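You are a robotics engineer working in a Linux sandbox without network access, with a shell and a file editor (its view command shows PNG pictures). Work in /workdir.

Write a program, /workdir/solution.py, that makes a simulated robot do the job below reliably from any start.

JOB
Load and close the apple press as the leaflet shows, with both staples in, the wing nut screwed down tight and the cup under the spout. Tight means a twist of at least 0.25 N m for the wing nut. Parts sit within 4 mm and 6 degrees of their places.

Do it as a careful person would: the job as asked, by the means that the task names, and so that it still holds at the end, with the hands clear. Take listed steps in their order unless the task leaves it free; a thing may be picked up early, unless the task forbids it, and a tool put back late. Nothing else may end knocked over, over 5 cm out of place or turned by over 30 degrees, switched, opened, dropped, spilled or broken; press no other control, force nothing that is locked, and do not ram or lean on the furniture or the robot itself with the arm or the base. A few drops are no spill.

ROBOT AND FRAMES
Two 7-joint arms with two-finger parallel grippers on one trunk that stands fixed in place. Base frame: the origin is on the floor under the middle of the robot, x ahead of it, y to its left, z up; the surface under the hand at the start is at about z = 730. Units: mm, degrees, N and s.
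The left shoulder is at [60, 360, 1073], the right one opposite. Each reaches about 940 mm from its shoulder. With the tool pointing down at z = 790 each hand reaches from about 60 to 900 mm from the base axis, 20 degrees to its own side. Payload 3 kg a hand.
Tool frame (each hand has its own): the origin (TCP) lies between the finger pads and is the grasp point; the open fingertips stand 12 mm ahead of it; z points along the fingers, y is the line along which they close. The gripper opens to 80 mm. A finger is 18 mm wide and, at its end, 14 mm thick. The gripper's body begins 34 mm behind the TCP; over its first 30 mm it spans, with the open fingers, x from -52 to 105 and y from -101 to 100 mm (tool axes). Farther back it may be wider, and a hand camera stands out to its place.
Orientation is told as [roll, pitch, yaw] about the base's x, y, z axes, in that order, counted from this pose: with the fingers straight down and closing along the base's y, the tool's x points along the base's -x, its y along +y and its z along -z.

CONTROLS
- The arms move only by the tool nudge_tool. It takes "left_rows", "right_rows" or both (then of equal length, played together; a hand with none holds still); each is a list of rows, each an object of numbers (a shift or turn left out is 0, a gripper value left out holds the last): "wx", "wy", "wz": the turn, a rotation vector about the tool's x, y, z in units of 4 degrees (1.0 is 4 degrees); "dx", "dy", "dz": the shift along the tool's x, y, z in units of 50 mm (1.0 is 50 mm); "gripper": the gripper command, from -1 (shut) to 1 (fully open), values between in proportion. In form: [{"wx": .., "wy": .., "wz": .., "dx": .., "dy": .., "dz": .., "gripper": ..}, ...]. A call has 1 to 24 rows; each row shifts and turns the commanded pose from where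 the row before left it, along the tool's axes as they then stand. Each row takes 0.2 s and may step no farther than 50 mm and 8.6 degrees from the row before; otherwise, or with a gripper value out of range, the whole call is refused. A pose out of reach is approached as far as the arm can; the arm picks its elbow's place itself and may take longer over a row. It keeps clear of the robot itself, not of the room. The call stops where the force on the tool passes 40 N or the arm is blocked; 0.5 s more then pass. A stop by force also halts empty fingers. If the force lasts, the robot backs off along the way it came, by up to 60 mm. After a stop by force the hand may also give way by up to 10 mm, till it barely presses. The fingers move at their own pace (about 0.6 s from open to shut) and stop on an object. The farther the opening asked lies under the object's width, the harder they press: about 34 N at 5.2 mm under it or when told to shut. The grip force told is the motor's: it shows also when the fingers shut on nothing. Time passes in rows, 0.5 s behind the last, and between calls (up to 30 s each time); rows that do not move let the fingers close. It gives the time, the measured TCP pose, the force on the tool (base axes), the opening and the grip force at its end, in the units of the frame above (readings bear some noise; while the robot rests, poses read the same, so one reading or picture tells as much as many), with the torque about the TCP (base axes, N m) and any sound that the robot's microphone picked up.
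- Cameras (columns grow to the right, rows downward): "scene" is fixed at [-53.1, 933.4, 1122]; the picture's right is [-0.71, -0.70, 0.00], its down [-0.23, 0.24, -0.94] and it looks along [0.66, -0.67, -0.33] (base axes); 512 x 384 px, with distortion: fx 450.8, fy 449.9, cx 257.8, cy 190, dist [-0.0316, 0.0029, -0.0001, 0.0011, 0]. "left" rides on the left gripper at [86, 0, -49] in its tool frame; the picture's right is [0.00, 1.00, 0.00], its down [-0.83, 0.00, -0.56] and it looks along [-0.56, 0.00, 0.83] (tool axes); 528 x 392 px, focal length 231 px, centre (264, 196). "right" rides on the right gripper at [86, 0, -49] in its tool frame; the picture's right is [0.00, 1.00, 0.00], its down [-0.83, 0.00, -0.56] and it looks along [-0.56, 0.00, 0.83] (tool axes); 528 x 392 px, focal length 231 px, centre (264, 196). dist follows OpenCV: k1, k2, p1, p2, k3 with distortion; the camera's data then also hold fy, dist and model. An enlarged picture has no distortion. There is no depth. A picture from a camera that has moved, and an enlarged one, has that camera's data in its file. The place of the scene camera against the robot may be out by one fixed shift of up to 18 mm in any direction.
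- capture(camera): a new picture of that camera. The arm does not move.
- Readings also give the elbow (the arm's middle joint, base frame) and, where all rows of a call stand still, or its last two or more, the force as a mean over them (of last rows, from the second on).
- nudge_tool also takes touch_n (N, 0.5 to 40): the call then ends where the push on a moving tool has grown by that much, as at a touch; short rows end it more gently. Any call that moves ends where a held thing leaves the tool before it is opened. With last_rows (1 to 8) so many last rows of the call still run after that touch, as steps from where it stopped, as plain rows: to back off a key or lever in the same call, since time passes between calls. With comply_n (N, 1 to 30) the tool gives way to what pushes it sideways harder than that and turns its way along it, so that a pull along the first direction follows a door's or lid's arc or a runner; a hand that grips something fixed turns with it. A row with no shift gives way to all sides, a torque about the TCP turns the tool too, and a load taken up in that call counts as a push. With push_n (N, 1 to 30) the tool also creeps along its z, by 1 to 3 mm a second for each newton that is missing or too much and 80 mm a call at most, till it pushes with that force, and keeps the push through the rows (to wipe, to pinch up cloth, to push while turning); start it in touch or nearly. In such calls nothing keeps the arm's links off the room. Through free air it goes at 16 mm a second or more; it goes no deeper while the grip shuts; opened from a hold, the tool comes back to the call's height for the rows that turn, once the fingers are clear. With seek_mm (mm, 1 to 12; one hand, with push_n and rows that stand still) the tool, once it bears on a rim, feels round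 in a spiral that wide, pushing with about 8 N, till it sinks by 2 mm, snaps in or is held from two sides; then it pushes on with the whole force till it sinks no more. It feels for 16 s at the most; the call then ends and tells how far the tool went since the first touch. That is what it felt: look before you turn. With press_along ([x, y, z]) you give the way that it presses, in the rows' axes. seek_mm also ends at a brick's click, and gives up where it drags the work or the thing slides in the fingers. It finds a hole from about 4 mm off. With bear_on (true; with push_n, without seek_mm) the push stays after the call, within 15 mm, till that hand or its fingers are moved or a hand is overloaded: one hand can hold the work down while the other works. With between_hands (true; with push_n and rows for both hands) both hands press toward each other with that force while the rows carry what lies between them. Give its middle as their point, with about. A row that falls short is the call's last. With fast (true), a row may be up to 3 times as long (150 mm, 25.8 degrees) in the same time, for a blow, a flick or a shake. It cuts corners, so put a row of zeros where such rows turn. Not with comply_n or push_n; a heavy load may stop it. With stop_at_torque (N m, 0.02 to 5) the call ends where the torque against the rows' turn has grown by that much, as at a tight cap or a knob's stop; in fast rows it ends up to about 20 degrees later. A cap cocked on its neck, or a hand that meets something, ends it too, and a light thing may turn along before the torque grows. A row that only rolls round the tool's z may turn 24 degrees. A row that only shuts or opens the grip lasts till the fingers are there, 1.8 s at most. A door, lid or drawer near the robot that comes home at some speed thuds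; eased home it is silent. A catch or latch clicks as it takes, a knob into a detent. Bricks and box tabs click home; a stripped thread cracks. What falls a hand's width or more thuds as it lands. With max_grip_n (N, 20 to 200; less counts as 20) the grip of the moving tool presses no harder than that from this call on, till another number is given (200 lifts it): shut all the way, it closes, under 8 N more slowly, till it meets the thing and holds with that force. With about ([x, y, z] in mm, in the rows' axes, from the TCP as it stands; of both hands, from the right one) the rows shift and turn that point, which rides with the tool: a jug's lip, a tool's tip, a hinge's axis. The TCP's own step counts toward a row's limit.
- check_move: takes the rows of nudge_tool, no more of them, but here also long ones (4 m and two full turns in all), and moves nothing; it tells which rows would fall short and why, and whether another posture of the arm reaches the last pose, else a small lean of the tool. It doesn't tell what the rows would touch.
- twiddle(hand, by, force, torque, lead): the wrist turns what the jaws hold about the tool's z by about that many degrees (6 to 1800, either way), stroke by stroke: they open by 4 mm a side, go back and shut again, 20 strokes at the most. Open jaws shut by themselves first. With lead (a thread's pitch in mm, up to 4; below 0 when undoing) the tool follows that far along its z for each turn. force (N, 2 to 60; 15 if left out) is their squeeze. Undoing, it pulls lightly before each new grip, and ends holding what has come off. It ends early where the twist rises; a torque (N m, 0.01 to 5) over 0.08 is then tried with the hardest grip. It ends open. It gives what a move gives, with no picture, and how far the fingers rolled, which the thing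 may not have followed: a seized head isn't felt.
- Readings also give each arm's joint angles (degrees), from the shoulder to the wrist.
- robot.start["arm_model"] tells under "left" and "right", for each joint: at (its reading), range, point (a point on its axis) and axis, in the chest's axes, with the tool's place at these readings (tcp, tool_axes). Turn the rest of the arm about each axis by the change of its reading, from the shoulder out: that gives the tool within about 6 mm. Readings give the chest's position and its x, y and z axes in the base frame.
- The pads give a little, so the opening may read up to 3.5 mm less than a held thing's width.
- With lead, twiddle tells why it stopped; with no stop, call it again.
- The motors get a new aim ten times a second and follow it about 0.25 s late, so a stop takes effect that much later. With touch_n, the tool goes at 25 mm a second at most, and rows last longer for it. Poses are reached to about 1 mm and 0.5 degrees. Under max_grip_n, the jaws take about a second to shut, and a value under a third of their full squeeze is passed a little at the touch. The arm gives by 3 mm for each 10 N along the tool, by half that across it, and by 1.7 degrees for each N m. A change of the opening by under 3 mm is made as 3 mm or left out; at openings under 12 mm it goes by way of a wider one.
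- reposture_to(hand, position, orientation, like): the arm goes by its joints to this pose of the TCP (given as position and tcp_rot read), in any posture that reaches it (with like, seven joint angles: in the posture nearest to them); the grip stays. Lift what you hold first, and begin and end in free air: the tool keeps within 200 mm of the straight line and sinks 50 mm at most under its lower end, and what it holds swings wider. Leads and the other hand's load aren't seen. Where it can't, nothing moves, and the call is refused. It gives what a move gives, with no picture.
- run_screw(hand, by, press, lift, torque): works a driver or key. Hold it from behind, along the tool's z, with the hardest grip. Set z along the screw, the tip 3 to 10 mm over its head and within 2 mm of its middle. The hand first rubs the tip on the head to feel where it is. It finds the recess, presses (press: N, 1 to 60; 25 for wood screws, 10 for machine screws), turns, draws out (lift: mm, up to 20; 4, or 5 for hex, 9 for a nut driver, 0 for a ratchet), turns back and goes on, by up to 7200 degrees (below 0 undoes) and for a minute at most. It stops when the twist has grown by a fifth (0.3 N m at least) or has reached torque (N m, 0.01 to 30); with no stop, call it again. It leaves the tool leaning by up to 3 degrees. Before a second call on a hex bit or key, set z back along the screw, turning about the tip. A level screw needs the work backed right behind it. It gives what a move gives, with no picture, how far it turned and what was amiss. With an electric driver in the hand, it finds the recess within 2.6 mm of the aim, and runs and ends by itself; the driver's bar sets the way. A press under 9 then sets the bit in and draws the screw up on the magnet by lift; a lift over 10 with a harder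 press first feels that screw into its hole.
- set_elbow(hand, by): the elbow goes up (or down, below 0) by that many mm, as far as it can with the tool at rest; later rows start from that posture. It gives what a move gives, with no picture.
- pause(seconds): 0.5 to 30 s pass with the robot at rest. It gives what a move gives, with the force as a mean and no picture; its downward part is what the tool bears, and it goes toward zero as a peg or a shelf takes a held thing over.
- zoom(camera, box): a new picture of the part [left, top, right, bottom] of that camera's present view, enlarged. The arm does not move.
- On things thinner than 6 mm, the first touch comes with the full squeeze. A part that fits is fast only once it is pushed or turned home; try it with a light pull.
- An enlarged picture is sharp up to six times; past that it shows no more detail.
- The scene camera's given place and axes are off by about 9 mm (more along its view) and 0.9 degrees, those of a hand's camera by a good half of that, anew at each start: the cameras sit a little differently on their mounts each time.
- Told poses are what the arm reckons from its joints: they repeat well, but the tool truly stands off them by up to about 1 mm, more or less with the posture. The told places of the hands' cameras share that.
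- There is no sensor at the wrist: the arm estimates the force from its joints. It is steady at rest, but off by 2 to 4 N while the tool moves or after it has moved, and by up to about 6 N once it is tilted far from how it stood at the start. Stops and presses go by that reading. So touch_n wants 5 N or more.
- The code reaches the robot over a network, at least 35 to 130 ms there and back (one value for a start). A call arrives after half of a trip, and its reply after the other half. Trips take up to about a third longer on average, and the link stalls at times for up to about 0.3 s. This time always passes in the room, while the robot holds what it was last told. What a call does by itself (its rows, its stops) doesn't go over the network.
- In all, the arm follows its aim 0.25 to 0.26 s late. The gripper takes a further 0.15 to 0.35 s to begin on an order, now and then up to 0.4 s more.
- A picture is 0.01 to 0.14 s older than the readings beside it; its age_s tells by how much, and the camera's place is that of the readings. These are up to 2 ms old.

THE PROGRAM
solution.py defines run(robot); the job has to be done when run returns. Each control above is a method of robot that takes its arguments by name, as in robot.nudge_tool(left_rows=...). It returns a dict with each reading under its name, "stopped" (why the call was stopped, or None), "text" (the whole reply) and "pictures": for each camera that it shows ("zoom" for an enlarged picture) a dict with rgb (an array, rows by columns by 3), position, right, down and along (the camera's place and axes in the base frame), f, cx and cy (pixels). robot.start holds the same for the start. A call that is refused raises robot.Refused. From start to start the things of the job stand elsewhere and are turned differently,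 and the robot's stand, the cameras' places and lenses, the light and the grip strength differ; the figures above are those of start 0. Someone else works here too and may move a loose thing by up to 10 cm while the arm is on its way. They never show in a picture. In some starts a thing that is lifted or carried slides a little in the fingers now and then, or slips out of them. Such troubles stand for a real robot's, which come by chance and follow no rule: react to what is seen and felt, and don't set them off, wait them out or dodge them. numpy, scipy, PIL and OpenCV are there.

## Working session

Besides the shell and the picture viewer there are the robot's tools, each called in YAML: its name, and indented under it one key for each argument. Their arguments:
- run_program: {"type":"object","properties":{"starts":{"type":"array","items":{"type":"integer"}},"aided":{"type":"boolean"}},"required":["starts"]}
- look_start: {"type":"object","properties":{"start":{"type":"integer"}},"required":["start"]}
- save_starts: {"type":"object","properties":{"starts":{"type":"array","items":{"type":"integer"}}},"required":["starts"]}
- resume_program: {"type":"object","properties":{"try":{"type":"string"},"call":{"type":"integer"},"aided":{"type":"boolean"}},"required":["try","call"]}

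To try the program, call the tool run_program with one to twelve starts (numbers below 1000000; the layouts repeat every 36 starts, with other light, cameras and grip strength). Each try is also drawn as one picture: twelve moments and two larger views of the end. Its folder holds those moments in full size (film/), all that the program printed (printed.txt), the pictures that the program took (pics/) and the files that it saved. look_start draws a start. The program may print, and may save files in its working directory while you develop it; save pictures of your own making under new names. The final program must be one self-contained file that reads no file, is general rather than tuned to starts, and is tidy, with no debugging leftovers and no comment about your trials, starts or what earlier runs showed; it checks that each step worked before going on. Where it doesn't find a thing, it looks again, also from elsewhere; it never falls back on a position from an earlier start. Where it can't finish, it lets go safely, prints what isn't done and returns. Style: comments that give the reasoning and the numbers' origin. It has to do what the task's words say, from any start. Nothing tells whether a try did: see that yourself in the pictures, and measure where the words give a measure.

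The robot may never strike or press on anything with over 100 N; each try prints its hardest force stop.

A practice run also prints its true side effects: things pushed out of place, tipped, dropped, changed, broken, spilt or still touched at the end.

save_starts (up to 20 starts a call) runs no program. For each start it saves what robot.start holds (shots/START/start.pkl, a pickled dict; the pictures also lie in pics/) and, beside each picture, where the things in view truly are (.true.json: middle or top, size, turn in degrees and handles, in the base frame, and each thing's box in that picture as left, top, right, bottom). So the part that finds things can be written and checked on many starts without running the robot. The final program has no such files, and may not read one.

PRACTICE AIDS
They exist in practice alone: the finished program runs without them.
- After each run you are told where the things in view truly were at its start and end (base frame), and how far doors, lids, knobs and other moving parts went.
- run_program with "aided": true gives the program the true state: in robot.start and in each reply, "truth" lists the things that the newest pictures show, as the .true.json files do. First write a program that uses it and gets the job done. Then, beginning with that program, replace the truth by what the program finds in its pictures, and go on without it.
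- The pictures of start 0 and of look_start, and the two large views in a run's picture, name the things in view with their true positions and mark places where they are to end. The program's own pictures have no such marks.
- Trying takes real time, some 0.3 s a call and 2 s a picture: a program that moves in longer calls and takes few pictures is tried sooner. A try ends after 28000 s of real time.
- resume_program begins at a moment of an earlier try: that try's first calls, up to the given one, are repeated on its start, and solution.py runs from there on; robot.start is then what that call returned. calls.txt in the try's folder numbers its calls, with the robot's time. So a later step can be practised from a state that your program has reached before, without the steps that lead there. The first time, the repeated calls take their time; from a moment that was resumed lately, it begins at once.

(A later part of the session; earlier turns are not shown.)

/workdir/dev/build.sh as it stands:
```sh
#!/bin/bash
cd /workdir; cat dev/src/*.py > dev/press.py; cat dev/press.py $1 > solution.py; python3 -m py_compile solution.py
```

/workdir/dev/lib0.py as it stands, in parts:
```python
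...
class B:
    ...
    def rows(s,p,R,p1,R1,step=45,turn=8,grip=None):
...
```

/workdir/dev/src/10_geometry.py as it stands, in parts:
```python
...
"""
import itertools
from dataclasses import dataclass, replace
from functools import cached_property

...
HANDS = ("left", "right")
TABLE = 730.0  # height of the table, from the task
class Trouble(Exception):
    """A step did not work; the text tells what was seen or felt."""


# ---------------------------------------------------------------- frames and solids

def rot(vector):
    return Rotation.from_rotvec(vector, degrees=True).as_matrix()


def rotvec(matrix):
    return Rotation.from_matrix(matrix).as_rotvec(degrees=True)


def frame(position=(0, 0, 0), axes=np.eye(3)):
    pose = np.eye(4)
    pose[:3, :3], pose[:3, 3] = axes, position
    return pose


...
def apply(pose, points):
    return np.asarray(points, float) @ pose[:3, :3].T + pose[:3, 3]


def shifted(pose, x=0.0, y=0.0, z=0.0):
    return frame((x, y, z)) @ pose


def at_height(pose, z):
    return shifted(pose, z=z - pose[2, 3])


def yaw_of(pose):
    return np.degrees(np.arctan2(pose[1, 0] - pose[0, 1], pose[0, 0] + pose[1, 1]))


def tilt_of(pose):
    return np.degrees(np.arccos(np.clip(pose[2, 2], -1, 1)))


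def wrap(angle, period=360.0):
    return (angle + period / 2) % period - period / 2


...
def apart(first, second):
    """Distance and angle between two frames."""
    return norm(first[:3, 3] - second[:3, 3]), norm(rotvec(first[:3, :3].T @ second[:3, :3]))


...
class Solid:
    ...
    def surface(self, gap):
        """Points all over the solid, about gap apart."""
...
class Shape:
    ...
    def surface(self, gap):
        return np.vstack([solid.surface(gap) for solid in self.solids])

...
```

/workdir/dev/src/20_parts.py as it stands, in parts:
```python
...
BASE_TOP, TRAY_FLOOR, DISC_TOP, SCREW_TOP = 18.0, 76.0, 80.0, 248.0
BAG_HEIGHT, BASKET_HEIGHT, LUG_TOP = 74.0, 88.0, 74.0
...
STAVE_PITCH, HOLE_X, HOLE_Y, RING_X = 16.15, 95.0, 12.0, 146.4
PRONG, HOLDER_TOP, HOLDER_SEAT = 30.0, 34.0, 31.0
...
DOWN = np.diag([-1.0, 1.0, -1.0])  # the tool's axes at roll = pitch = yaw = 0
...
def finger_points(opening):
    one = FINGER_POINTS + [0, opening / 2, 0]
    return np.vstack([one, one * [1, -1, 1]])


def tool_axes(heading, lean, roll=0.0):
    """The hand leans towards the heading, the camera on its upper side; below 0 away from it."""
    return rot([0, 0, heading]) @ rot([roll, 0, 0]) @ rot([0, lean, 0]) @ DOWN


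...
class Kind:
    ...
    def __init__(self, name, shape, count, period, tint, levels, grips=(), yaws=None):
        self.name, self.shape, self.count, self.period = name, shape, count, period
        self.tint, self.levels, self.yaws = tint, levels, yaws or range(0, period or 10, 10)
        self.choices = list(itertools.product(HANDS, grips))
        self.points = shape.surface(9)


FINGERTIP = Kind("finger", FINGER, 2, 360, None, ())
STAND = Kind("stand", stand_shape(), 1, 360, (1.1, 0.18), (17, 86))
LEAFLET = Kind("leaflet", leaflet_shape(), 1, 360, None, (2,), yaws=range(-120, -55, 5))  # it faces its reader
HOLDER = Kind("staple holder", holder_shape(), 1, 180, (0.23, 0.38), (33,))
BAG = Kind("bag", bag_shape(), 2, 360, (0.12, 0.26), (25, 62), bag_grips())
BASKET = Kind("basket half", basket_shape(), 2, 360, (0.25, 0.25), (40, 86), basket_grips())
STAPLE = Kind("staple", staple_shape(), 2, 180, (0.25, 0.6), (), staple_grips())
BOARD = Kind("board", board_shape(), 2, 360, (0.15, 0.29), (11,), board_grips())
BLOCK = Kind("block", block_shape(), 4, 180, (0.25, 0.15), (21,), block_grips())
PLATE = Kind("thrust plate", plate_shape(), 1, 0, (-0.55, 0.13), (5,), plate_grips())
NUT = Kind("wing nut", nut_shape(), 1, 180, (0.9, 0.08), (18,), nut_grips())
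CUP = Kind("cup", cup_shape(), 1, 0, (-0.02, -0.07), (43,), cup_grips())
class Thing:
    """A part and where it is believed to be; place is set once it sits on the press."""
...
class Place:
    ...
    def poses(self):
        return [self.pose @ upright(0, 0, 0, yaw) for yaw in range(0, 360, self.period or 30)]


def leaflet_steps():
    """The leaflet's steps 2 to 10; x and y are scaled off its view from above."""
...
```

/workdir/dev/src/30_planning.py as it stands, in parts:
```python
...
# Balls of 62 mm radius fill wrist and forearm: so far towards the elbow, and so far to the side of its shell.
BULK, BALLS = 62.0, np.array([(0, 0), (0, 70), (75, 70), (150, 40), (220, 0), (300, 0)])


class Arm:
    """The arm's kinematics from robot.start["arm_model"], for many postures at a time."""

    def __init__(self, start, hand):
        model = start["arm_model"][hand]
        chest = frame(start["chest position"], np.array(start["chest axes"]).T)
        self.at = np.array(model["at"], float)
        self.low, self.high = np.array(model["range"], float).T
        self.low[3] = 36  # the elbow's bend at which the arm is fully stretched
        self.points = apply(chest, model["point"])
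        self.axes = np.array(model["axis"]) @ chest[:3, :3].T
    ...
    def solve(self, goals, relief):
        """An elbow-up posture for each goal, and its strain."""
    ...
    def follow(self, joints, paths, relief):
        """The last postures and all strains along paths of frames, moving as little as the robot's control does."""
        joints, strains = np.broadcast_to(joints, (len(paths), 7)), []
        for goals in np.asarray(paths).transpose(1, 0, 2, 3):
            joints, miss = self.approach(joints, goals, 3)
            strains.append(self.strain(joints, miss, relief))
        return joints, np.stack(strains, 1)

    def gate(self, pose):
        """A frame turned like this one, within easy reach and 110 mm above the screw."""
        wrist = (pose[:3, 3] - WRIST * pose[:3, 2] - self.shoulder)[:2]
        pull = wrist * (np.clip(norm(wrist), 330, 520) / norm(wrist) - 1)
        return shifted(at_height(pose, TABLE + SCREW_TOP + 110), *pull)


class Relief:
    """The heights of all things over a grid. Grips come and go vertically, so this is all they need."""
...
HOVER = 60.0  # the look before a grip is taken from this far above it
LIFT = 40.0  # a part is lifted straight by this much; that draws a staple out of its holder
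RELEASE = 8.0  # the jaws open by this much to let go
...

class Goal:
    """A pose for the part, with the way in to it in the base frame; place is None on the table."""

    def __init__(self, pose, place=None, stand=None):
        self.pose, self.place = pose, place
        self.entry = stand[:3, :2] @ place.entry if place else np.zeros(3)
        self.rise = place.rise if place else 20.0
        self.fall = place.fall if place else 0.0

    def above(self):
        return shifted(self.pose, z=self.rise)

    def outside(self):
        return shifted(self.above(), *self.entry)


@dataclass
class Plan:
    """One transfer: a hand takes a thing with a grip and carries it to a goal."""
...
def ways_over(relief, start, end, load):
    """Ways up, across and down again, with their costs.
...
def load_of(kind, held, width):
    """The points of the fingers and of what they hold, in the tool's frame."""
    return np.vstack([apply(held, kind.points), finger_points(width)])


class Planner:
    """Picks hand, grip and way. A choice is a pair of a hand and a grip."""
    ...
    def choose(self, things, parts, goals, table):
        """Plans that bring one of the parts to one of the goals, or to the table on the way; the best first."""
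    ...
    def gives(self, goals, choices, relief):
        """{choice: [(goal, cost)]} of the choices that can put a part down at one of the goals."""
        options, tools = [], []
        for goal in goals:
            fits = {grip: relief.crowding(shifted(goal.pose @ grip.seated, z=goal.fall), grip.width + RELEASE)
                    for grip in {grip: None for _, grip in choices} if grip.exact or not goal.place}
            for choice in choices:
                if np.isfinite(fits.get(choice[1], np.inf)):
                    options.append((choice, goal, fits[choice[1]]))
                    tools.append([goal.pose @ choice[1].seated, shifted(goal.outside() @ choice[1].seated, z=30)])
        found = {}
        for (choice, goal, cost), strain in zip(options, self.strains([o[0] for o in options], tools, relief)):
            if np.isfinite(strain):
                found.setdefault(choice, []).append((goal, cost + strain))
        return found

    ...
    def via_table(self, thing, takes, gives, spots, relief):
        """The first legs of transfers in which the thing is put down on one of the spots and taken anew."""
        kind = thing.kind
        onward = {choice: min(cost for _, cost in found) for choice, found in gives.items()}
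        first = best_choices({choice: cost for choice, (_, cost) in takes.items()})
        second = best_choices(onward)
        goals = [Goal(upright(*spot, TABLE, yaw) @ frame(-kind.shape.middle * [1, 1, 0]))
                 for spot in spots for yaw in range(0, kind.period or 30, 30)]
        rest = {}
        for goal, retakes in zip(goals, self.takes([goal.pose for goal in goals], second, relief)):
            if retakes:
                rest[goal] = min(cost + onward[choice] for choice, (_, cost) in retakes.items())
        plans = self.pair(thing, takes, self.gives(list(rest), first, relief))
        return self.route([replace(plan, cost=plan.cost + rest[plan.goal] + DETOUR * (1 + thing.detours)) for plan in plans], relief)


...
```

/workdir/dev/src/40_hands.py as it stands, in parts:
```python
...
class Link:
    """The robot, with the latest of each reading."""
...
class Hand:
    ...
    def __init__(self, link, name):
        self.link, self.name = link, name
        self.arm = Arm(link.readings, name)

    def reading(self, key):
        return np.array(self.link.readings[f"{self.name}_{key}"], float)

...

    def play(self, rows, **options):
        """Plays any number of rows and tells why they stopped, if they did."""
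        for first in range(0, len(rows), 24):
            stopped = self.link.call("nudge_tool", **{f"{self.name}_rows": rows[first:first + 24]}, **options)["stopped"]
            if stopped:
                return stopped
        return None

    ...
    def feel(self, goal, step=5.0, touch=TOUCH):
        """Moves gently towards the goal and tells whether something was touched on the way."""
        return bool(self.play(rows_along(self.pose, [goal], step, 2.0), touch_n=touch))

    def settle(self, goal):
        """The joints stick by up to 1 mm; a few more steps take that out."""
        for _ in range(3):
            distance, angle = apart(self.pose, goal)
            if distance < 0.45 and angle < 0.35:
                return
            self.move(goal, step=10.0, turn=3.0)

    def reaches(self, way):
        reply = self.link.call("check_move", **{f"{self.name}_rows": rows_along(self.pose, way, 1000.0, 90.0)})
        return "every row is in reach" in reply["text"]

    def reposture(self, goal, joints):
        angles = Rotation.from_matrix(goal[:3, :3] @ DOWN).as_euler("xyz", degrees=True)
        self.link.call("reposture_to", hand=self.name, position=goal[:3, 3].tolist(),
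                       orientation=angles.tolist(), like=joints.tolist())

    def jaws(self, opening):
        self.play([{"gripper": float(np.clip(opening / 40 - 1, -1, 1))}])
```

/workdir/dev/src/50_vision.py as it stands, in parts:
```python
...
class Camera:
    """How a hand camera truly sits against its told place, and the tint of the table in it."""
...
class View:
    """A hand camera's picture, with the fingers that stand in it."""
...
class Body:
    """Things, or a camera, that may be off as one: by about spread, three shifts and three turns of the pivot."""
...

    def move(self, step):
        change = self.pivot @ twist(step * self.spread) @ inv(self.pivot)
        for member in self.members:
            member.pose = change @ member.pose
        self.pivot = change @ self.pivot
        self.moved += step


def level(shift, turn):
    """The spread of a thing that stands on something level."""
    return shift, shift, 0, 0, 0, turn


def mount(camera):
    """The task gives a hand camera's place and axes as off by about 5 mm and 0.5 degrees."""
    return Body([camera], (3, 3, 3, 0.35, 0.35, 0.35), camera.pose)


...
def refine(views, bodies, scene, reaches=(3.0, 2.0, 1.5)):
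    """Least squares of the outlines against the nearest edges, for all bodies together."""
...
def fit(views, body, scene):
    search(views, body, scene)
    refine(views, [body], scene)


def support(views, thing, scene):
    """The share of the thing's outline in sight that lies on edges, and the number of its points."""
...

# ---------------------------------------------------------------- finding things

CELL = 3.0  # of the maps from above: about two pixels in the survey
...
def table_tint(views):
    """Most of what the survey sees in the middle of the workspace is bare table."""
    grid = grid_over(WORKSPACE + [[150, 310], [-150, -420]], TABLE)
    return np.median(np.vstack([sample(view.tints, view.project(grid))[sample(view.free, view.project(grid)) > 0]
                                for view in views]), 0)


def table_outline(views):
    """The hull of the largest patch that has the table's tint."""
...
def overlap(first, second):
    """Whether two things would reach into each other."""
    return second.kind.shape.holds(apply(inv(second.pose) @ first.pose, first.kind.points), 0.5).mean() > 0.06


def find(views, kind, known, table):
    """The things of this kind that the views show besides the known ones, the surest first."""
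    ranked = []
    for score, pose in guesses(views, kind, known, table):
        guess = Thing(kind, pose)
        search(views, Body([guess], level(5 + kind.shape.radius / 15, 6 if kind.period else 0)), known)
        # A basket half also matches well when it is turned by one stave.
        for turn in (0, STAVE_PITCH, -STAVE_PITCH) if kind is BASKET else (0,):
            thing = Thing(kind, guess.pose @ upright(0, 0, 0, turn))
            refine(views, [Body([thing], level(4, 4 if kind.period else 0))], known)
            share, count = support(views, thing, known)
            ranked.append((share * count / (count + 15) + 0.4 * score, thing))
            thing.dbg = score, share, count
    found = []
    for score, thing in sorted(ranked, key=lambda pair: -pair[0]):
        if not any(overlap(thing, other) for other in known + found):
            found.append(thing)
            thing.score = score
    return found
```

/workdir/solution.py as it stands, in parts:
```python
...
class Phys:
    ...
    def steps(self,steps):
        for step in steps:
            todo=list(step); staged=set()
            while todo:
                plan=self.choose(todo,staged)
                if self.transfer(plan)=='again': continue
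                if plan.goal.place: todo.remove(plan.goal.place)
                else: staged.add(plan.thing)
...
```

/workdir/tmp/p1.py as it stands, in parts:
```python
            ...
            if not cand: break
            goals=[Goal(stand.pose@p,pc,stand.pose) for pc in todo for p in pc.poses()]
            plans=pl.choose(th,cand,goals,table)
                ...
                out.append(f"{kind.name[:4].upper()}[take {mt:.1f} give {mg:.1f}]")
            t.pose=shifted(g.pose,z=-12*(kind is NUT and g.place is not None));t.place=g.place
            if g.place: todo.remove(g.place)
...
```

```bash
cd /workdir && python3 - <<'EOF'
p='dev/src/30_planning.py'; s=open(p).read()
a=s.index("class Goal:"); b=s.index("@dataclass")
s=s[:a]+'''class Goal:
    """A pose for a part and the way in to it: on the table, or at a place, riding with the stand."""

    def __init__(self, pose, place=None, stand=None):
        self.own, self.place, self.stand = pose, place, stand
        self.entry, self.rise, self.fall = (place.entry, place.rise, place.fall) if place else ((0, 0), LIFT, 0.0)

    def at(self, x=0.0, y=0.0, z=0.0):
        return (self.stand.pose if self.place else np.eye(4)) @ shifted(self.own, x, y, z)

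    def above(self):
        return self.at(z=self.rise)

    def outside(self):
        return self.at(*self.entry, self.rise)


'''+s[b:]
s=s.replace("shifted(goal.pose @ grip.seated, z=goal.fall)","goal.at(z=goal.fall) @ grip.seated").replace("goal.pose @","goal.at() @").replace("[goal.pose for goal in goals]","[goal.at() for goal in goals]")
s=s.replace("shifted(goal.outside() @ choice[1].seated, z=30)","shifted(goal.outside() @ choice[1].seated, z=20)")
s=s.replace('''    def gate(self, pose):''','''    def best_way(self, joints, start, path, relief, load):
        """The easiest way from start to a path that the arm then follows: its cost, its frames, the last posture."""
        ways, costs = zip(*ways_over(relief, start, path[0], load))
        postures, strains = self.follow(joints, [way + path for way in ways], relief)
        beyond = np.isinf(strains)
        strains[beyond] = 0
        costs = costs + IMPOSSIBLE * beyond.sum(1) + strains[:, -len(path):].max(1) + 0.3 * strains.max(1)
        best = costs.argmin()
        return costs[best], ways[best], postures[best]

    def roll_room(self, joints):
        """How far the tool can still roll forwards about its z, till the last joint is 30 degrees from its end."""
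        forwards = self.axes[6] @ self.tool[:3, 2] > 0
        return (self.high[6] - joints[6] if forwards else joints[6] - self.low[6]) - 30

    def gate(self, pose):''')
s=s.replace("BULK, BALLS = ","BULK, BALLS = ").replace("\n\nclass Arm:","IMPOSSIBLE = 50.0  # the cost of a frame that the arm cannot reach\n\n\nclass Arm:",1).replace("(300, 0)])\n\nIMPOSSIBLE","(300, 0)])\nIMPOSSIBLE")
open(p,'w').write(s)
p='tmp/p1.py'; s=open(p).read()
s=s.replace("Goal(stand.pose@p,pc,stand.pose)","Goal(p,pc,stand)").replace("shifted(g.pose,","shifted(g.at(),")
open(p,'w').write(s)

p='dev/src/50_vision.py'; s=open(p).read()
s=s.replace("            thing.dbg = score, share, count\n","")
s=s.replace('''        if not any(overlap(thing, other) for other in known + found):
            found.append(thing)
            thing.score = score
''','''        if score > 0.87 and not any(overlap(thing, other) for other in known + found):
            found.append(thing)
''')
s=s.replace('''# ---------------------------------------------------------------- finding things
''','''def locate(views, thing, scene, spreads, pivot=None, starts=None):
    """Fits a thing with each of the spreads, from each start, and tells the support of the fit that it keeps.

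    A later fit has to be clearly better than an earlier one. With too little in sight, the support is None.
    """
    best, kept = None, thing.pose
    for spread, start in itertools.product(spreads, starts or [thing.pose]):
        thing.pose = start
        fit(views, Body([thing], spread, pivot), scene)
        share, count = support(views, thing, scene)
        if count > 25 and (best is None or share > best + 0.06):
            best, kept = share, thing.pose
    thing.pose = kept
    return best


# ---------------------------------------------------------------- finding things
''')
open(p,'w').write(s)

p='dev/src/40_hands.py'; s=open(p).read()
s=s.replace('''        self.arm = Arm(link.readings, name)
''','''        self.arm, self.camera = Arm(link.readings, name), Camera()
        self.thing, self.held = None, None  # what it holds, and that thing's frame in the tool's
''')
a=s.index("    def play(self"); b=s.index("    def move(self")
s=s[:a]+'''    def load(self):
        return load_of(self.thing.kind, self.held, self.width) if self.thing else finger_points(80)

    def tool_for(self, pose):
        """The tool's frame that puts the held thing at this pose."""
        return pose @ inv(self.held)

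    def look(self):
        picture = self.link.call("capture", camera=self.name)["pictures"][self.name]
        if self.thing:
            self.thing.pose = self.pose @ self.held
        return View(picture, self.camera, self.pose, self.width)

    def play(self, rows, **options):
        """Plays any number of rows and tells why they stopped, if they did."""
        for first in range(0, len(rows), 24):
            stopped = self.link.call("nudge_tool", **{f"{self.name}_rows": rows[first:first + 24]}, **options)["stopped"]
            if self.thing and ("left the tool" in (stopped or "") or self.width < 2):
                thing, self.thing = self.thing, None
                thing.pose = self.pose @ self.held
                raise Lost(thing, "slipped out of the fingers")
            if stopped:
                return stopped
        return None

'''+s[b:]
s+='''
    def roll(self, angle, step, **options):
        count = int(np.ceil(abs(angle) / step))
        return self.play([{"wz": float(angle / count / 4)}] * count, **options)
'''
open(p,'w').write(s)

p='dev/src/10_geometry.py'; s=open(p).read()
s=s.replace('''seen or felt."""
''','''seen or felt."""


class Lost(Trouble):
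    """A thing has to be looked for anew."""

    def __init__(self, thing, how="is no longer where it was"):
        super().__init__(f"the {thing.kind.name} {how}")
        self.thing = thing
''')
open(p,'w').write(s)
EOF
cat > dev/src/60_job.py <<'EOF'


# ---------------------------------------------------------------- the job

# Where the hands survey the table from, 360 mm above it: x, y, heading and lean.
STATIONS = {"right": [(680, -300, 0, 0), (640, -60, 25, 0), (450, -380, -70, 20), (450, -60, 60, 20), (560, -200, 160, 20)],
            "left": [(680, 250, 0, 0), (640, 600, 25, 0), (430, 620, 70, 20), (450, 200, -60, 20), (560, 400, -160, 20)]}
OTHER_STATIONS = {"right": [(720, -160, -30, 0), (600, -460, -100, 10), (400, -220, 0, 15), (560, -20, 110, 15)],
                  "left": [(720, 440, 30, 0), (580, 720, 100, 10), (400, 420, 0, 15), (580, 120, -110, 15)]}
# The parts that are easiest to tell come first; what is known is left out of the later searches.
SEARCH_ORDER = (STAND, PLATE, NUT, BOARD, LEAFLET, HOLDER, BASKET, BAG, BLOCK, CUP)
SEEN, GONE = 0.45, 0.3  # an outline's support: a thing in its place has over 0.5, bare table under 0.2
IN_HAND = [(1.5, 0.5, 1, 1, 2, 1), (5, 0.5, 5, 2, 6, 3)]  # spreads in the tool's axes: as gripped, and slid
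OFF_SHIFT, OFF_TURN = 3.0, 4.5  # the task's 4 mm and 6 degrees, less the cameras' error
TIGHT = 0.8  # N m: the task's 0.25, with room for a reading that is off by 0.2
MOST_TROUBLES = 8  # in one step


class Job:
    def __init__(self, link):
        self.hands = {name: Hand(link, name) for name in HANDS}
        self.planner = Planner({name: hand.arm for name, hand in self.hands.items()})
        self.steps = leaflet_steps()
        self.things, self.table, self.tight = [], None, False
        self.setbacks = Counter()  # for each choice of hand and grip

    def all_of(self, kind):
        return [thing for thing in self.things if thing.kind is kind]

    @property
    def stand(self):
        return self.all_of(STAND)[0]

    def press(self):
        return [self.stand] + [thing for thing in self.things if thing.place]

    def open_places(self, step):
        return [place for place in step if all(thing.place is not place for thing in self.things)]

    # ------------------------------------------------------------ getting about

    def travel(self, hand, path, joints=None, strain=None):
        """Brings the hand to the path's start, in a posture from which it can follow the rest."""
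        arm, load = hand.arm, hand.load()
        relief = Relief([thing for thing in self.things if thing is not hand.thing])
        pace = dict(step=30.0, turn=7.0) if hand.thing else {}
        if joints is None:
            (joints,), (strain,) = arm.solve(path[:1], relief)
        cost, way, _ = arm.best_way(hand.joints, hand.pose, path, relief, load)
        # A change of posture swings the hand about, so with a load it is the last resort.
        if cost < (IMPOSSIBLE if hand.thing else strain + 1.6) and hand.reaches(way):
            return hand.move(*way, **pace)
        gate = arm.gate(path[0])
        cost, way, joints = arm.best_way(joints, path[0], [gate], relief, load)
        if cost >= IMPOSSIBLE:
            raise Trouble(f"the {hand.name} hand finds no way")
        self.rise(hand)
        hand.reposture(gate, joints)
        hand.move(*way[::-1], path[0], **pace)

    def rise(self, hand):
        relief = Relief([thing for thing in self.things if thing is not hand.thing])
        hand.move(*hand.arm.best_way(hand.joints, hand.pose, [hand.arm.gate(hand.pose)], relief, hand.load())[1])

    def park(self, hand):
        """Beside its own shoulder the hand is out of the other arm's way."""
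        side = np.sign(hand.arm.shoulder[1])
        pose = frame((270, 620 * side, TABLE + 370), tool_axes(50 * side, 0))
        if apart(hand.pose, pose)[0] > 20:
            self.travel(hand, [pose])

    def call_up(self, name):
        for hand in self.hands.values():
            if hand.name != name:
                self.park(hand)
        return self.hands[name]

    # ------------------------------------------------------------ looking

    def survey(self):
        """Looks over the whole table, and again from elsewhere if something is missing."""
        views = []
        for stations in (STATIONS, OTHER_STATIONS):
            for name, spots in stations.items():
                hand = self.call_up(name)
                for x, y, heading, lean in spots:
                    self.travel(hand, [frame((x, y, TABLE + 360), tool_axes(heading, lean))])
                    views.append(hand.look())
            if self.table is None:
                self.calibrate(views)
            self.recognise(views)
            if all(len(self.all_of(kind)) == kind.count for kind in SEARCH_ORDER + (STAPLE,)):
                return

    def calibrate(self, views):
        """The fingers show how each camera sits; the bare table shows its colour cast."""
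        for hand in self.hands.values():
            own = [view for view in views if view.camera is hand.camera]
            for _ in range(2):
                fit(own, mount(hand.camera), [])
            hand.camera.tint = table_tint(own)
        self.table = table_outline(views)

    def recognise(self, views):
        for thing in [thing for thing in self.things if not thing.place and thing.kind is not STAND]:
            if (locate(views, thing, self.things, [thing.kind.slack(3)]) or 0) < SEEN:
                self.things.remove(thing)
        for kind in SEARCH_ORDER:
            missing = kind.count - len(self.all_of(kind))
            if missing:
                self.things += find(views, kind, self.things, self.table)[:missing]
            if kind in (BOARD, CUP):
                # Each thing is seen from several sides, which also trims the cameras' places.
                bodies = [Body([thing], thing.kind.slack(5)) for thing in self.things if not thing.place]
                refine(views, bodies + [mount(hand.camera) for hand in self.hands.values()], self.things, (4, 3, 2, 1.5))
        for holder, side in itertools.product(self.all_of(HOLDER), (1, -1)):
            staple = Thing(STAPLE, holder.pose @ frame((0, side * HOLDER_SEAT, HOLDER_TOP - PRONG)))
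            others = self.all_of(STAPLE)
            if len(others) < STAPLE.count and not any(overlap(staple, other) for other in others):
                if (locate(views, staple, self.things, [STAPLE.slack(1)]) or 0) > GONE:
                    self.things.append(staple)

    def confirm(self, views, thing, least=SEEN):
        """Measures a standing thing anew."""
        share = locate(views, thing, self.things, [thing.kind.slack(3), thing.kind.slack(12)])
        if share is not None and share < least:
            raise Lost(thing)

    def measure_press(self, views):
        fit(views, Body(self.press(), level(2.5, 1), self.stand.pose), self.things)
        share, count = support(views, self.stand, self.things)
        if count > 60 and share < GONE:
            raise Lost(self.stand)

    def measure_held(self, hand, starts=None):
        """Takes a picture, measures how the part lies in the fingers and gives the view."""
        view = hand.look()
        share = locate([view], hand.thing, self.things, IN_HAND, view.tool, starts)
        if share is not None and share < GONE:
            raise Trouble(f"the {hand.thing.kind.name} does not lie in the fingers as it was gripped")
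        hand.held = inv(view.tool) @ hand.thing.pose
        return view

    def misfit(self, thing, place):
        """How far a part is off its place, as a share of what is allowed."""
        errors = []
        for pose in place.poses():
            own = inv(self.stand.pose @ pose) @ thing.pose
            turn = norm(rotvec(own[:3, :3])) if place.period else tilt_of(own)
            middle = thing.kind.shape.middle
            errors.append(max(norm(apply(own, middle) - middle) / OFF_SHIFT, turn / OFF_TURN))
        return min(errors)

    # ------------------------------------------------------------ taking and giving

    def take(self, hand, plan):
        thing, grip = plan.thing, plan.grip
        self.travel(hand, plan.path, plan.joints, plan.strain)
        if not hand.reaches(plan.path[1:]):
            raise Trouble(f"the {hand.name} arm cannot follow the way for the {thing.kind.name}")
        hand.jaws(plan.opening)
        views, planned = [hand.look()], thing.middle()
        self.confirm(views, thing)
        for other in self.things:
            if other is not thing and not other.place and norm(other.middle() - planned) < 260:
                self.confirm(views, other, GONE)
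        if norm(thing.middle() - planned) > 8:
            raise Trouble(f"the {thing.kind.name} has moved")
        tool = thing.pose @ grip.tool
        hand.move(shifted(tool, z=HOVER - 10))
        if hand.feel(tool):
            raise Trouble(f"the hand touched something on its way down to the {thing.kind.name}")
        # One more look, since the thing may have been moved during the way down.
        if (locate([hand.look()], Thing(thing.kind, thing.pose), self.others(thing), [thing.kind.slack(2)]) or 1) < GONE:
            raise Lost(thing)
        hand.settle(tool)
        hand.jaws(0)
        if abs(hand.width - grip.width) > (4 if grip.exact else 9):
            raise Trouble(f"the jaws shut to {hand.width:.0f} mm on the {thing.kind.name}, not to {grip.width:.0f}")
        hand.thing, hand.held, gripped = thing, inv(grip.seated), inv(hand.pose) @ thing.pose
        hand.move(shifted(hand.pose, z=LIFT), step=12.0)
        self.measure_held(hand, [hand.pose @ hand.held, hand.pose @ gripped])

    def others(self, thing):
        return [other for other in self.things if other is not thing]

    def lower(self, hand, pose, fall=0.0):
        """Lowers the held part by feel to about this pose and tells whether it got down there."""
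        tool = hand.tool_for(pose)
        if not (hand.pose[2, 3] > tool[2, 3] + 7 and hand.feel(shifted(tool, z=6), step=4.0)):
            hand.feel(shifted(tool, z=-10), step=1.2)
        return hand.pose[2, 3] - tool[2, 3] < fall + 2.8

    def give(self, hand, goal):
        """Carries the held part to the goal and lowers it there; it is still held afterwards."""
        self.travel(hand, [hand.tool_for(pose) for pose in (goal.outside(), goal.above(), goal.at())])
        if goal.place:
            self.measure_press([self.measure_held(hand)])
        # What catches on an edge is lifted and tried again a little to the side.
        for aside in ((0, 0), (0, 0), (1.5, 0), (0, 1.5), (-1.5, 0), (0, -1.5)):
            hand.move(hand.tool_for(goal.above()), step=15.0)
            view = self.measure_held(hand)
            if goal.place:
                self.measure_press([view])
            if goal.place and hand.thing.kind is STAPLE:
                down = self.pin(hand, goal, view, aside)
            else:
                hand.settle(hand.tool_for(goal.at(*aside, goal.rise)))
                down = self.lower(hand, goal.at(*aside), goal.fall)
            if down:
                return
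            hand.move(at_height(hand.pose, hand.tool_for(goal.above())[2, 3]), step=12.0)
        raise Trouble(f"the {hand.thing.kind.name} does not go down into its place")

    def pin(self, hand, goal, view, aside):
        """Puts a staple into the lugs and tells whether it went down.

        The halves may stand too far apart for both prongs at once. So the staple tilts, one
        prong goes in a little and draws its half up, and the other one follows as it rights itself.
        """
        halves, level_pose = self.all_of(BASKET), goal.at()
        refine([view], [Body([half], level(1.5, 1.5)) for half in halves], self.things)
        holes = np.vstack([apply(half.pose, [(x, HOLE_Y, LUG_TOP) for x in (HOLE_X, -HOLE_X)]) for half in halves])
        holes = apply(inv(level_pose), holes + self.stand.pose[:3, :2] @ aside)
        lead, other = sorted(holes[np.argsort(norm(holes, axis=1))[:2]], key=lambda hole: -abs(hole[1]))
        side = np.sign(lead[1])
        line = (lead - other) / norm(lead - other)
        axes = rot([0, 0, -np.degrees(np.arcsin(side * line[0]))])

        def staple(tip, height, tilt):
            """The staple's frame with the leading tip at a height over a point."""
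            return level_pose @ frame(tip + [0, 0, height], axes @ rot([-side * tilt, 0, 0])) @ frame((0, -side * HOLE_Y, 0))

        hand.move(hand.tool_for(staple(lead, 6, 15)), step=10.0, turn=4.0)
        hand.settle(hand.tool_for(staple(lead, 3, 15)))
        drawn = other + 2 * HOLE_Y * line
        for pose in (staple(lead, -4, 15), staple(drawn, -4, 15), staple(drawn, -5, 0)):
            if hand.feel(hand.tool_for(pose), step=1.0):
                return False
        return self.lower(hand, staple(drawn, -PRONG, 0))

    def release(self, hand, pose):
        """Lets go of the part, which then stands at about this pose, and gives two views of it."""
        thing, hand.thing = hand.thing, None
        thing.pose = at_height(pose, pose[2, 3])
        hand.jaws(hand.width + RELEASE + 2)
        hand.move(shifted(hand.pose, z=HOVER / 2), step=10.0)
        views = [hand.look()]
        hand.move(shifted(hand.pose, z=HOVER / 2))
        return views + [hand.look()]

    def transfer(self, plan):
        hand, thing, goal = self.call_up(plan.hand), plan.thing, plan.goal
        origin = Goal(thing.pose)
        try:
            self.take(hand, plan)
            self.give(hand, goal)
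        except Trouble:
            if hand.thing:
                self.put_back(hand, origin)
            raise
        if thing.kind is NUT and goal.place:
            return self.screw_down(hand, goal.place)
        views = self.release(hand, goal.at())
        if goal.place:
            self.measure_press(views)
        self.confirm(views, thing, GONE)
        if goal.place and self.misfit(thing, goal.place) < 1:
            thing.place = goal.place
        else:
            thing.detours += 1

    def put_back(self, hand, origin):
        self.travel(hand, [hand.tool_for(shifted(origin.above(), z=30)), hand.tool_for(origin.at())])
        self.lower(hand, origin.at())
        self.release(hand, origin.at())

    # ------------------------------------------------------------ the wing nut

    def screw_down(self, hand, place):
        """Turns the nut, which the hand holds on the screw's tip, down in half turns till it is tight."""
        nut, start = hand.thing, hand.pose
        nut.pose, nut.place, hand.thing = start @ hand.held, place, None
        axis, above_foot = start[:2, 3], start[2, 3] - nut.pose[2, 3]
        for _ in range(20):  # 12 mm at a pitch of 2 mm are 12 half turns
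            before = hand.pose
            self.tight = self.stroke(hand)
            nut.pose = frame((*axis, hand.pose[2, 3] - above_foot), hand.pose[:3, :3] @ before[:3, :3].T @ nut.pose[:3, :3])
            height = hand.pose[2, 3]
            hand.jaws(56)
            hand.move(shifted(hand.pose, z=34))
            if self.tight:
                break
            # The pads may slip on the hub, so the wings are looked at. The fingers come down
            # 35 degrees ahead, close behind the wings, which they push once it gets hard.
            hand.roll(-180, 22.5)
            locate([hand.look()], nut, self.things, [level(1, 3), level(1, 20)])
            ahead = wrap(yaw_of(nut.pose) - 35 - yaw_of(hand.pose @ frame(axes=DOWN)), 180)
            tool = frame((*axis, height), tool_axes(yaw_of(hand.pose @ frame(axes=DOWN)) + ahead, 0))
            hand.move(shifted(tool, z=30))
            if hand.feel(tool):
                raise Trouble("the fingers touched the wing nut on their way down")
            hand.settle(tool)
            hand.jaws(0)

    def stroke(self, hand):
        """Turns as far as the wrist goes, pushing lightly; tells whether the nut got tight."""
        while (room := hand.arm.roll_room(hand.joints)) > 8:
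            if not hand.roll(min(room, 240), 10, push_n=5, stop_at_torque=0.5):
                continue
            # The torque reads true only at rest, so the last of the way goes in small steps.
            for _ in range(4):
                hand.roll(4, 2)
                if hand.reading("wrist_torque")[2] > TIGHT:
                    hand.roll(-4, 2)
                    return True
        return False

    # ------------------------------------------------------------ all steps

    def plan(self, places):
        kind = places[0].kind
        parts = [thing for thing in self.all_of(kind) if not thing.place]
        if not parts or not self.all_of(STAND):
            raise Trouble(f"the {(STAND if parts else kind).name} is not to be seen")
        # A part that lies on the press but not in its place is in the others' way.
        parts = [part for part in parts if part.pose[2, 3] > TABLE + BASE_TOP / 2] or parts
        goals = [Goal(pose, place, self.stand) for place in places for pose in place.poses()]
        plans = self.planner.choose(self.things, parts, goals, self.table)
        if not plans:
            raise Trouble(f"no grip brings the {kind.name} to its place")
        return min(plans, key=lambda plan: plan.cost + self.setbacks[plan.hand, plan.grip])

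    def clear_hands(self):
        """Opens the hands a little and takes them up."""
        for hand in self.hands.values():
            if hand.pose[2, 3] < TABLE + SCREW_TOP + 80:
                hand.thing = None
                hand.jaws(hand.width + RELEASE)
                hand.feel(shifted(hand.pose, z=HOVER), step=10.0, touch=15.0)
                self.rise(hand)

    def do_step(self, step):
        for attempt in range(len(step) * 3 + MOST_TROUBLES):
            places = self.open_places(step)
            if not places:
                return
            try:
                plan = self.plan(places)
                self.setbacks[plan.hand, plan.grip] += 1
                self.transfer(plan)
                self.setbacks[plan.hand, plan.grip] -= bool(plan.thing.place)
            except Trouble as trouble:
                print(f"Looking again: {trouble}.")
                self.clear_hands()
                if isinstance(trouble, Lost) and trouble.thing.kind is not STAND:
                    self.things.remove(trouble.thing)
                self.survey()
        raise Trouble(f"the {step[0].kind.name} did not get into its place")

    def work(self):
        for hand in self.hands.values():
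            hand.move(at_height(hand.pose, TABLE + 370))
        self.survey()
        for step in self.steps:
            self.do_step(step)

    def leave(self):
        self.clear_hands()
        for hand in self.hands.values():
            self.park(hand)

    def left_undone(self):
        undone = [f"{place.kind.name} not in place" for step in self.steps for place in self.open_places(step)]
        return undone + ["wing nut not tight"] * (not self.tight)


def carry_out(job):
    for action in (job.work, job.leave):
        try:
            action()
        except Trouble as trouble:
            print(f"Giving up: {trouble}.")
    undone = job.left_undone()
    print("Not done: " + "; ".join(undone) + "." if undone else "The press is loaded and closed, the cup is under the spout.")


def run(robot):
    carry_out(Job(Link(robot)))
EOF
python3 - <<'EOF'
p='/workdir/dev/src/10_geometry.py'; s=open(p).read()
s=s.replace("import itertools\n","import itertools\nfrom collections import Counter\n"); open(p,'w').write(s)
p='/workdir/dev/src/20_parts.py'; s=open(p).read()
s=s.replace('''        self.points = shape.surface(9)
''','''        self.points = shape.surface(9)

    def slack(self, shift):
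        """The spread (see Body) of a part that stands level and may be off by about this much."""
        return shift, shift, 0, 0, 0, min(shift, 60 * shift / self.shape.radius) if self.period else 0
'''); open(p,'w').write(s)
EOF
cat > dev/dev.py <<'EOF'


# ======================================================= DEV ONLY
import pickle, traceback, time
KN={'press stand':(STAND,(40,0)),'basket half':(BASKET,(0,44)),'pomace bag':(BAG,(0,43.5)),'press board':(BOARD,(0,37.7)),'basket staple':(STAPLE,(0,0)),'press block':(BLOCK,(0,0)),'thrust plate':(PLATE,(0,0)),'juice cup':(CUP,(0,0)),'wing nut':(NUT,(0,0))}
LOG=[]; NOTES=[]; LINES=[]
def f1(v,n=1): return np.round(np.array(v,float),n).tolist()
def say(*a): LINES.append(' '.join(map(str,(len(LOG),)+a)))
_print=print
def print(*a): say('PRINT',*a); _print(len(LOG),*a)
class LogLink(Link):
    truth=None
    def call(self,tool,**a):
        r=super().call(tool,**a); d=dict(r)
        if d.get('pictures'):
            d['pictures']={k:{**v,'rgb':cv2.imencode('.jpg',v['rgb'],[1,97,cv2.IMWRITE_JPEG_SAMPLING_FACTOR,cv2.IMWRITE_JPEG_SAMPLING_FACTOR_444])[1]} for k,v in d['pictures'].items()} if tool=='capture' else {}
        LOG.append((tool,a,d))
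        if tool=='capture': self.truth=r.get('truth')
        if r.get('stopped'): say('      stopped:',r['stopped'][:100])
        if tool=='check_move' and 'every row is in reach' not in r['text']: say('      check:',r['text'][:300])
        if tool=='reposture_to': say('      reposture')
        for line in r['text'].split('\n'):
            if 'sound' in line.lower() or 'heard' in line.lower(): say('      ',line)
        return r
JOB=[None]
def terr(thing):
    tr=JOB[0].hands['left'].link.truth or []
    c=[t for t in tr if t['name'] in KN and KN[t['name']][0] is thing.kind]
    if not c: return ''
    m=apply(thing.pose,(*KN[c[0]['name']][1],thing.kind.shape.middle[2])); t=min(c,key=lambda t:norm(t['centre']-m))
    return f"err {f1(m-t['centre'])} {round(wrap(yaw_of(thing.pose)-t['yaw'],thing.kind.period or 1e-9),1)} tilt {round(tilt_of(thing.pose),1)}/{t['tilt']}"
_locate=locate
def locate(views,thing,scene,spreads,pivot=None,starts=None):
    p=thing.pose; m=thing.middle(); r=_locate(views,thing,scene,spreads,pivot,starts); tag='held' if pivot is not None else 'loc'
    if pivot is not None or thing.kind is JOB[0].kind or (r is not None and r<0.5):
        say('    ',tag,thing.kind.name,r and round(r,2),support(views,thing,scene)[1],'by',f1(thing.middle()-m),round(apart(p,thing.pose)[1],1),terr(thing))
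    return r
_look=Hand.look
def look(self):
    v=_look(self); NOTES.append((len(LOG),self.name,self.pose,self.width,self.camera.pose.copy(),self.camera.tint,[(t.kind.name,t.pose.copy(),bool(t.place)) for t in JOB[0].things])); return v
Hand.look=look
class DevJob(Job):
    kind=None
    def recognise(self,views):
        t=time.time(); super().recognise(views)
        say('survey',len(views),'missing',[k.name for k in SEARCH_ORDER+(STAPLE,) if len(self.all_of(k))<k.count],round(time.time()-t))
    def transfer(self,plan):
        g=plan.grip; self.kind=plan.thing.kind
        say('==',self.kind.name,plan.hand,'lean',g.lean,'roll',g.roll,'skew',round(g.skew),'cost',round(plan.cost,1),'place' if plan.goal.place else 'TABLE',f1(plan.thing.middle(),0),'grip',f1(g.tool[:3,3],0),'t',self.hands['left'].link.readings['time_s'])
        try: return super().transfer(plan)
        finally: self.kind=None
    def measure_press(self,views):
        p=self.stand.pose; super().measure_press(views)
        say('     press',f1(support(views,self.stand,self.things),2),'by',f1(self.stand.pose[:2,3]-p[:2,3]),round(apart(p,self.stand.pose)[1],1),terr(self.stand))
    def lower(self,hand,pose,fall=0.0):
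        r=super().lower(hand,pose,fall); say('     lower',r,f1(hand.pose[:3,3]-hand.tool_for(pose)[:3,3]),'w',hand.width,'F',f1(hand.reading('wrist_force'))); 
        if not r: print('high',hand.thing.kind.name)
        return r
    def pin(self,hand,goal,view,aside):
        r=super().pin(hand,goal,view,aside); say('     pin',r,[terr(b) for b in self.all_of(BASKET)])
        if not r: print('pin miss')
        return r
    def misfit(self,thing,place):
        r=super().misfit(thing,place); say('     misfit',round(r,2))
        if r>=1: print('misfit',thing.kind.name,round(r,2))
        return r
    def stroke(self,hand):
        r=super().stroke(hand); say('     stroke',r,f1(apply(inv(self.stand.pose),hand.pose[:3,3])),'w',hand.width,'F',f1(hand.reading('wrist_force')),'T',hand.reading('wrist_torque')[2]); return r
def run(robot):
    JOB[0]=job=DevJob(LogLink(robot))
    try: carry_out(job)
    except Exception: print(traceback.format_exc()[-900:])
    finally:
        open('dev.txt','w').write('\n'.join(LINES)+'\n'); pickle.dump((LOG,NOTES,robot.start['arm_model']),open('log.pkl','wb'))
EOF
./dev/build.sh dev/dev.py; python3 -m pyflakes solution.py 2>/dev/null | head; python3 -c "
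import solution"
```

```text
(no output)
```

```bash
cd /workdir && python3 - <<'EOF'
p='/workdir/dev/src/60_job.py'; s=open(p).read()
s=s.replace("if other is not thing and not other.place and norm(","if other is not thing and other not in self.press() and norm(")
s=s.replace("thing.pose = at_height(pose, pose[2, 3])","thing.pose = pose")
open(p,'w').write(s)
EOF
./dev/build.sh dev/dev.py
```

```text
(no output)
```

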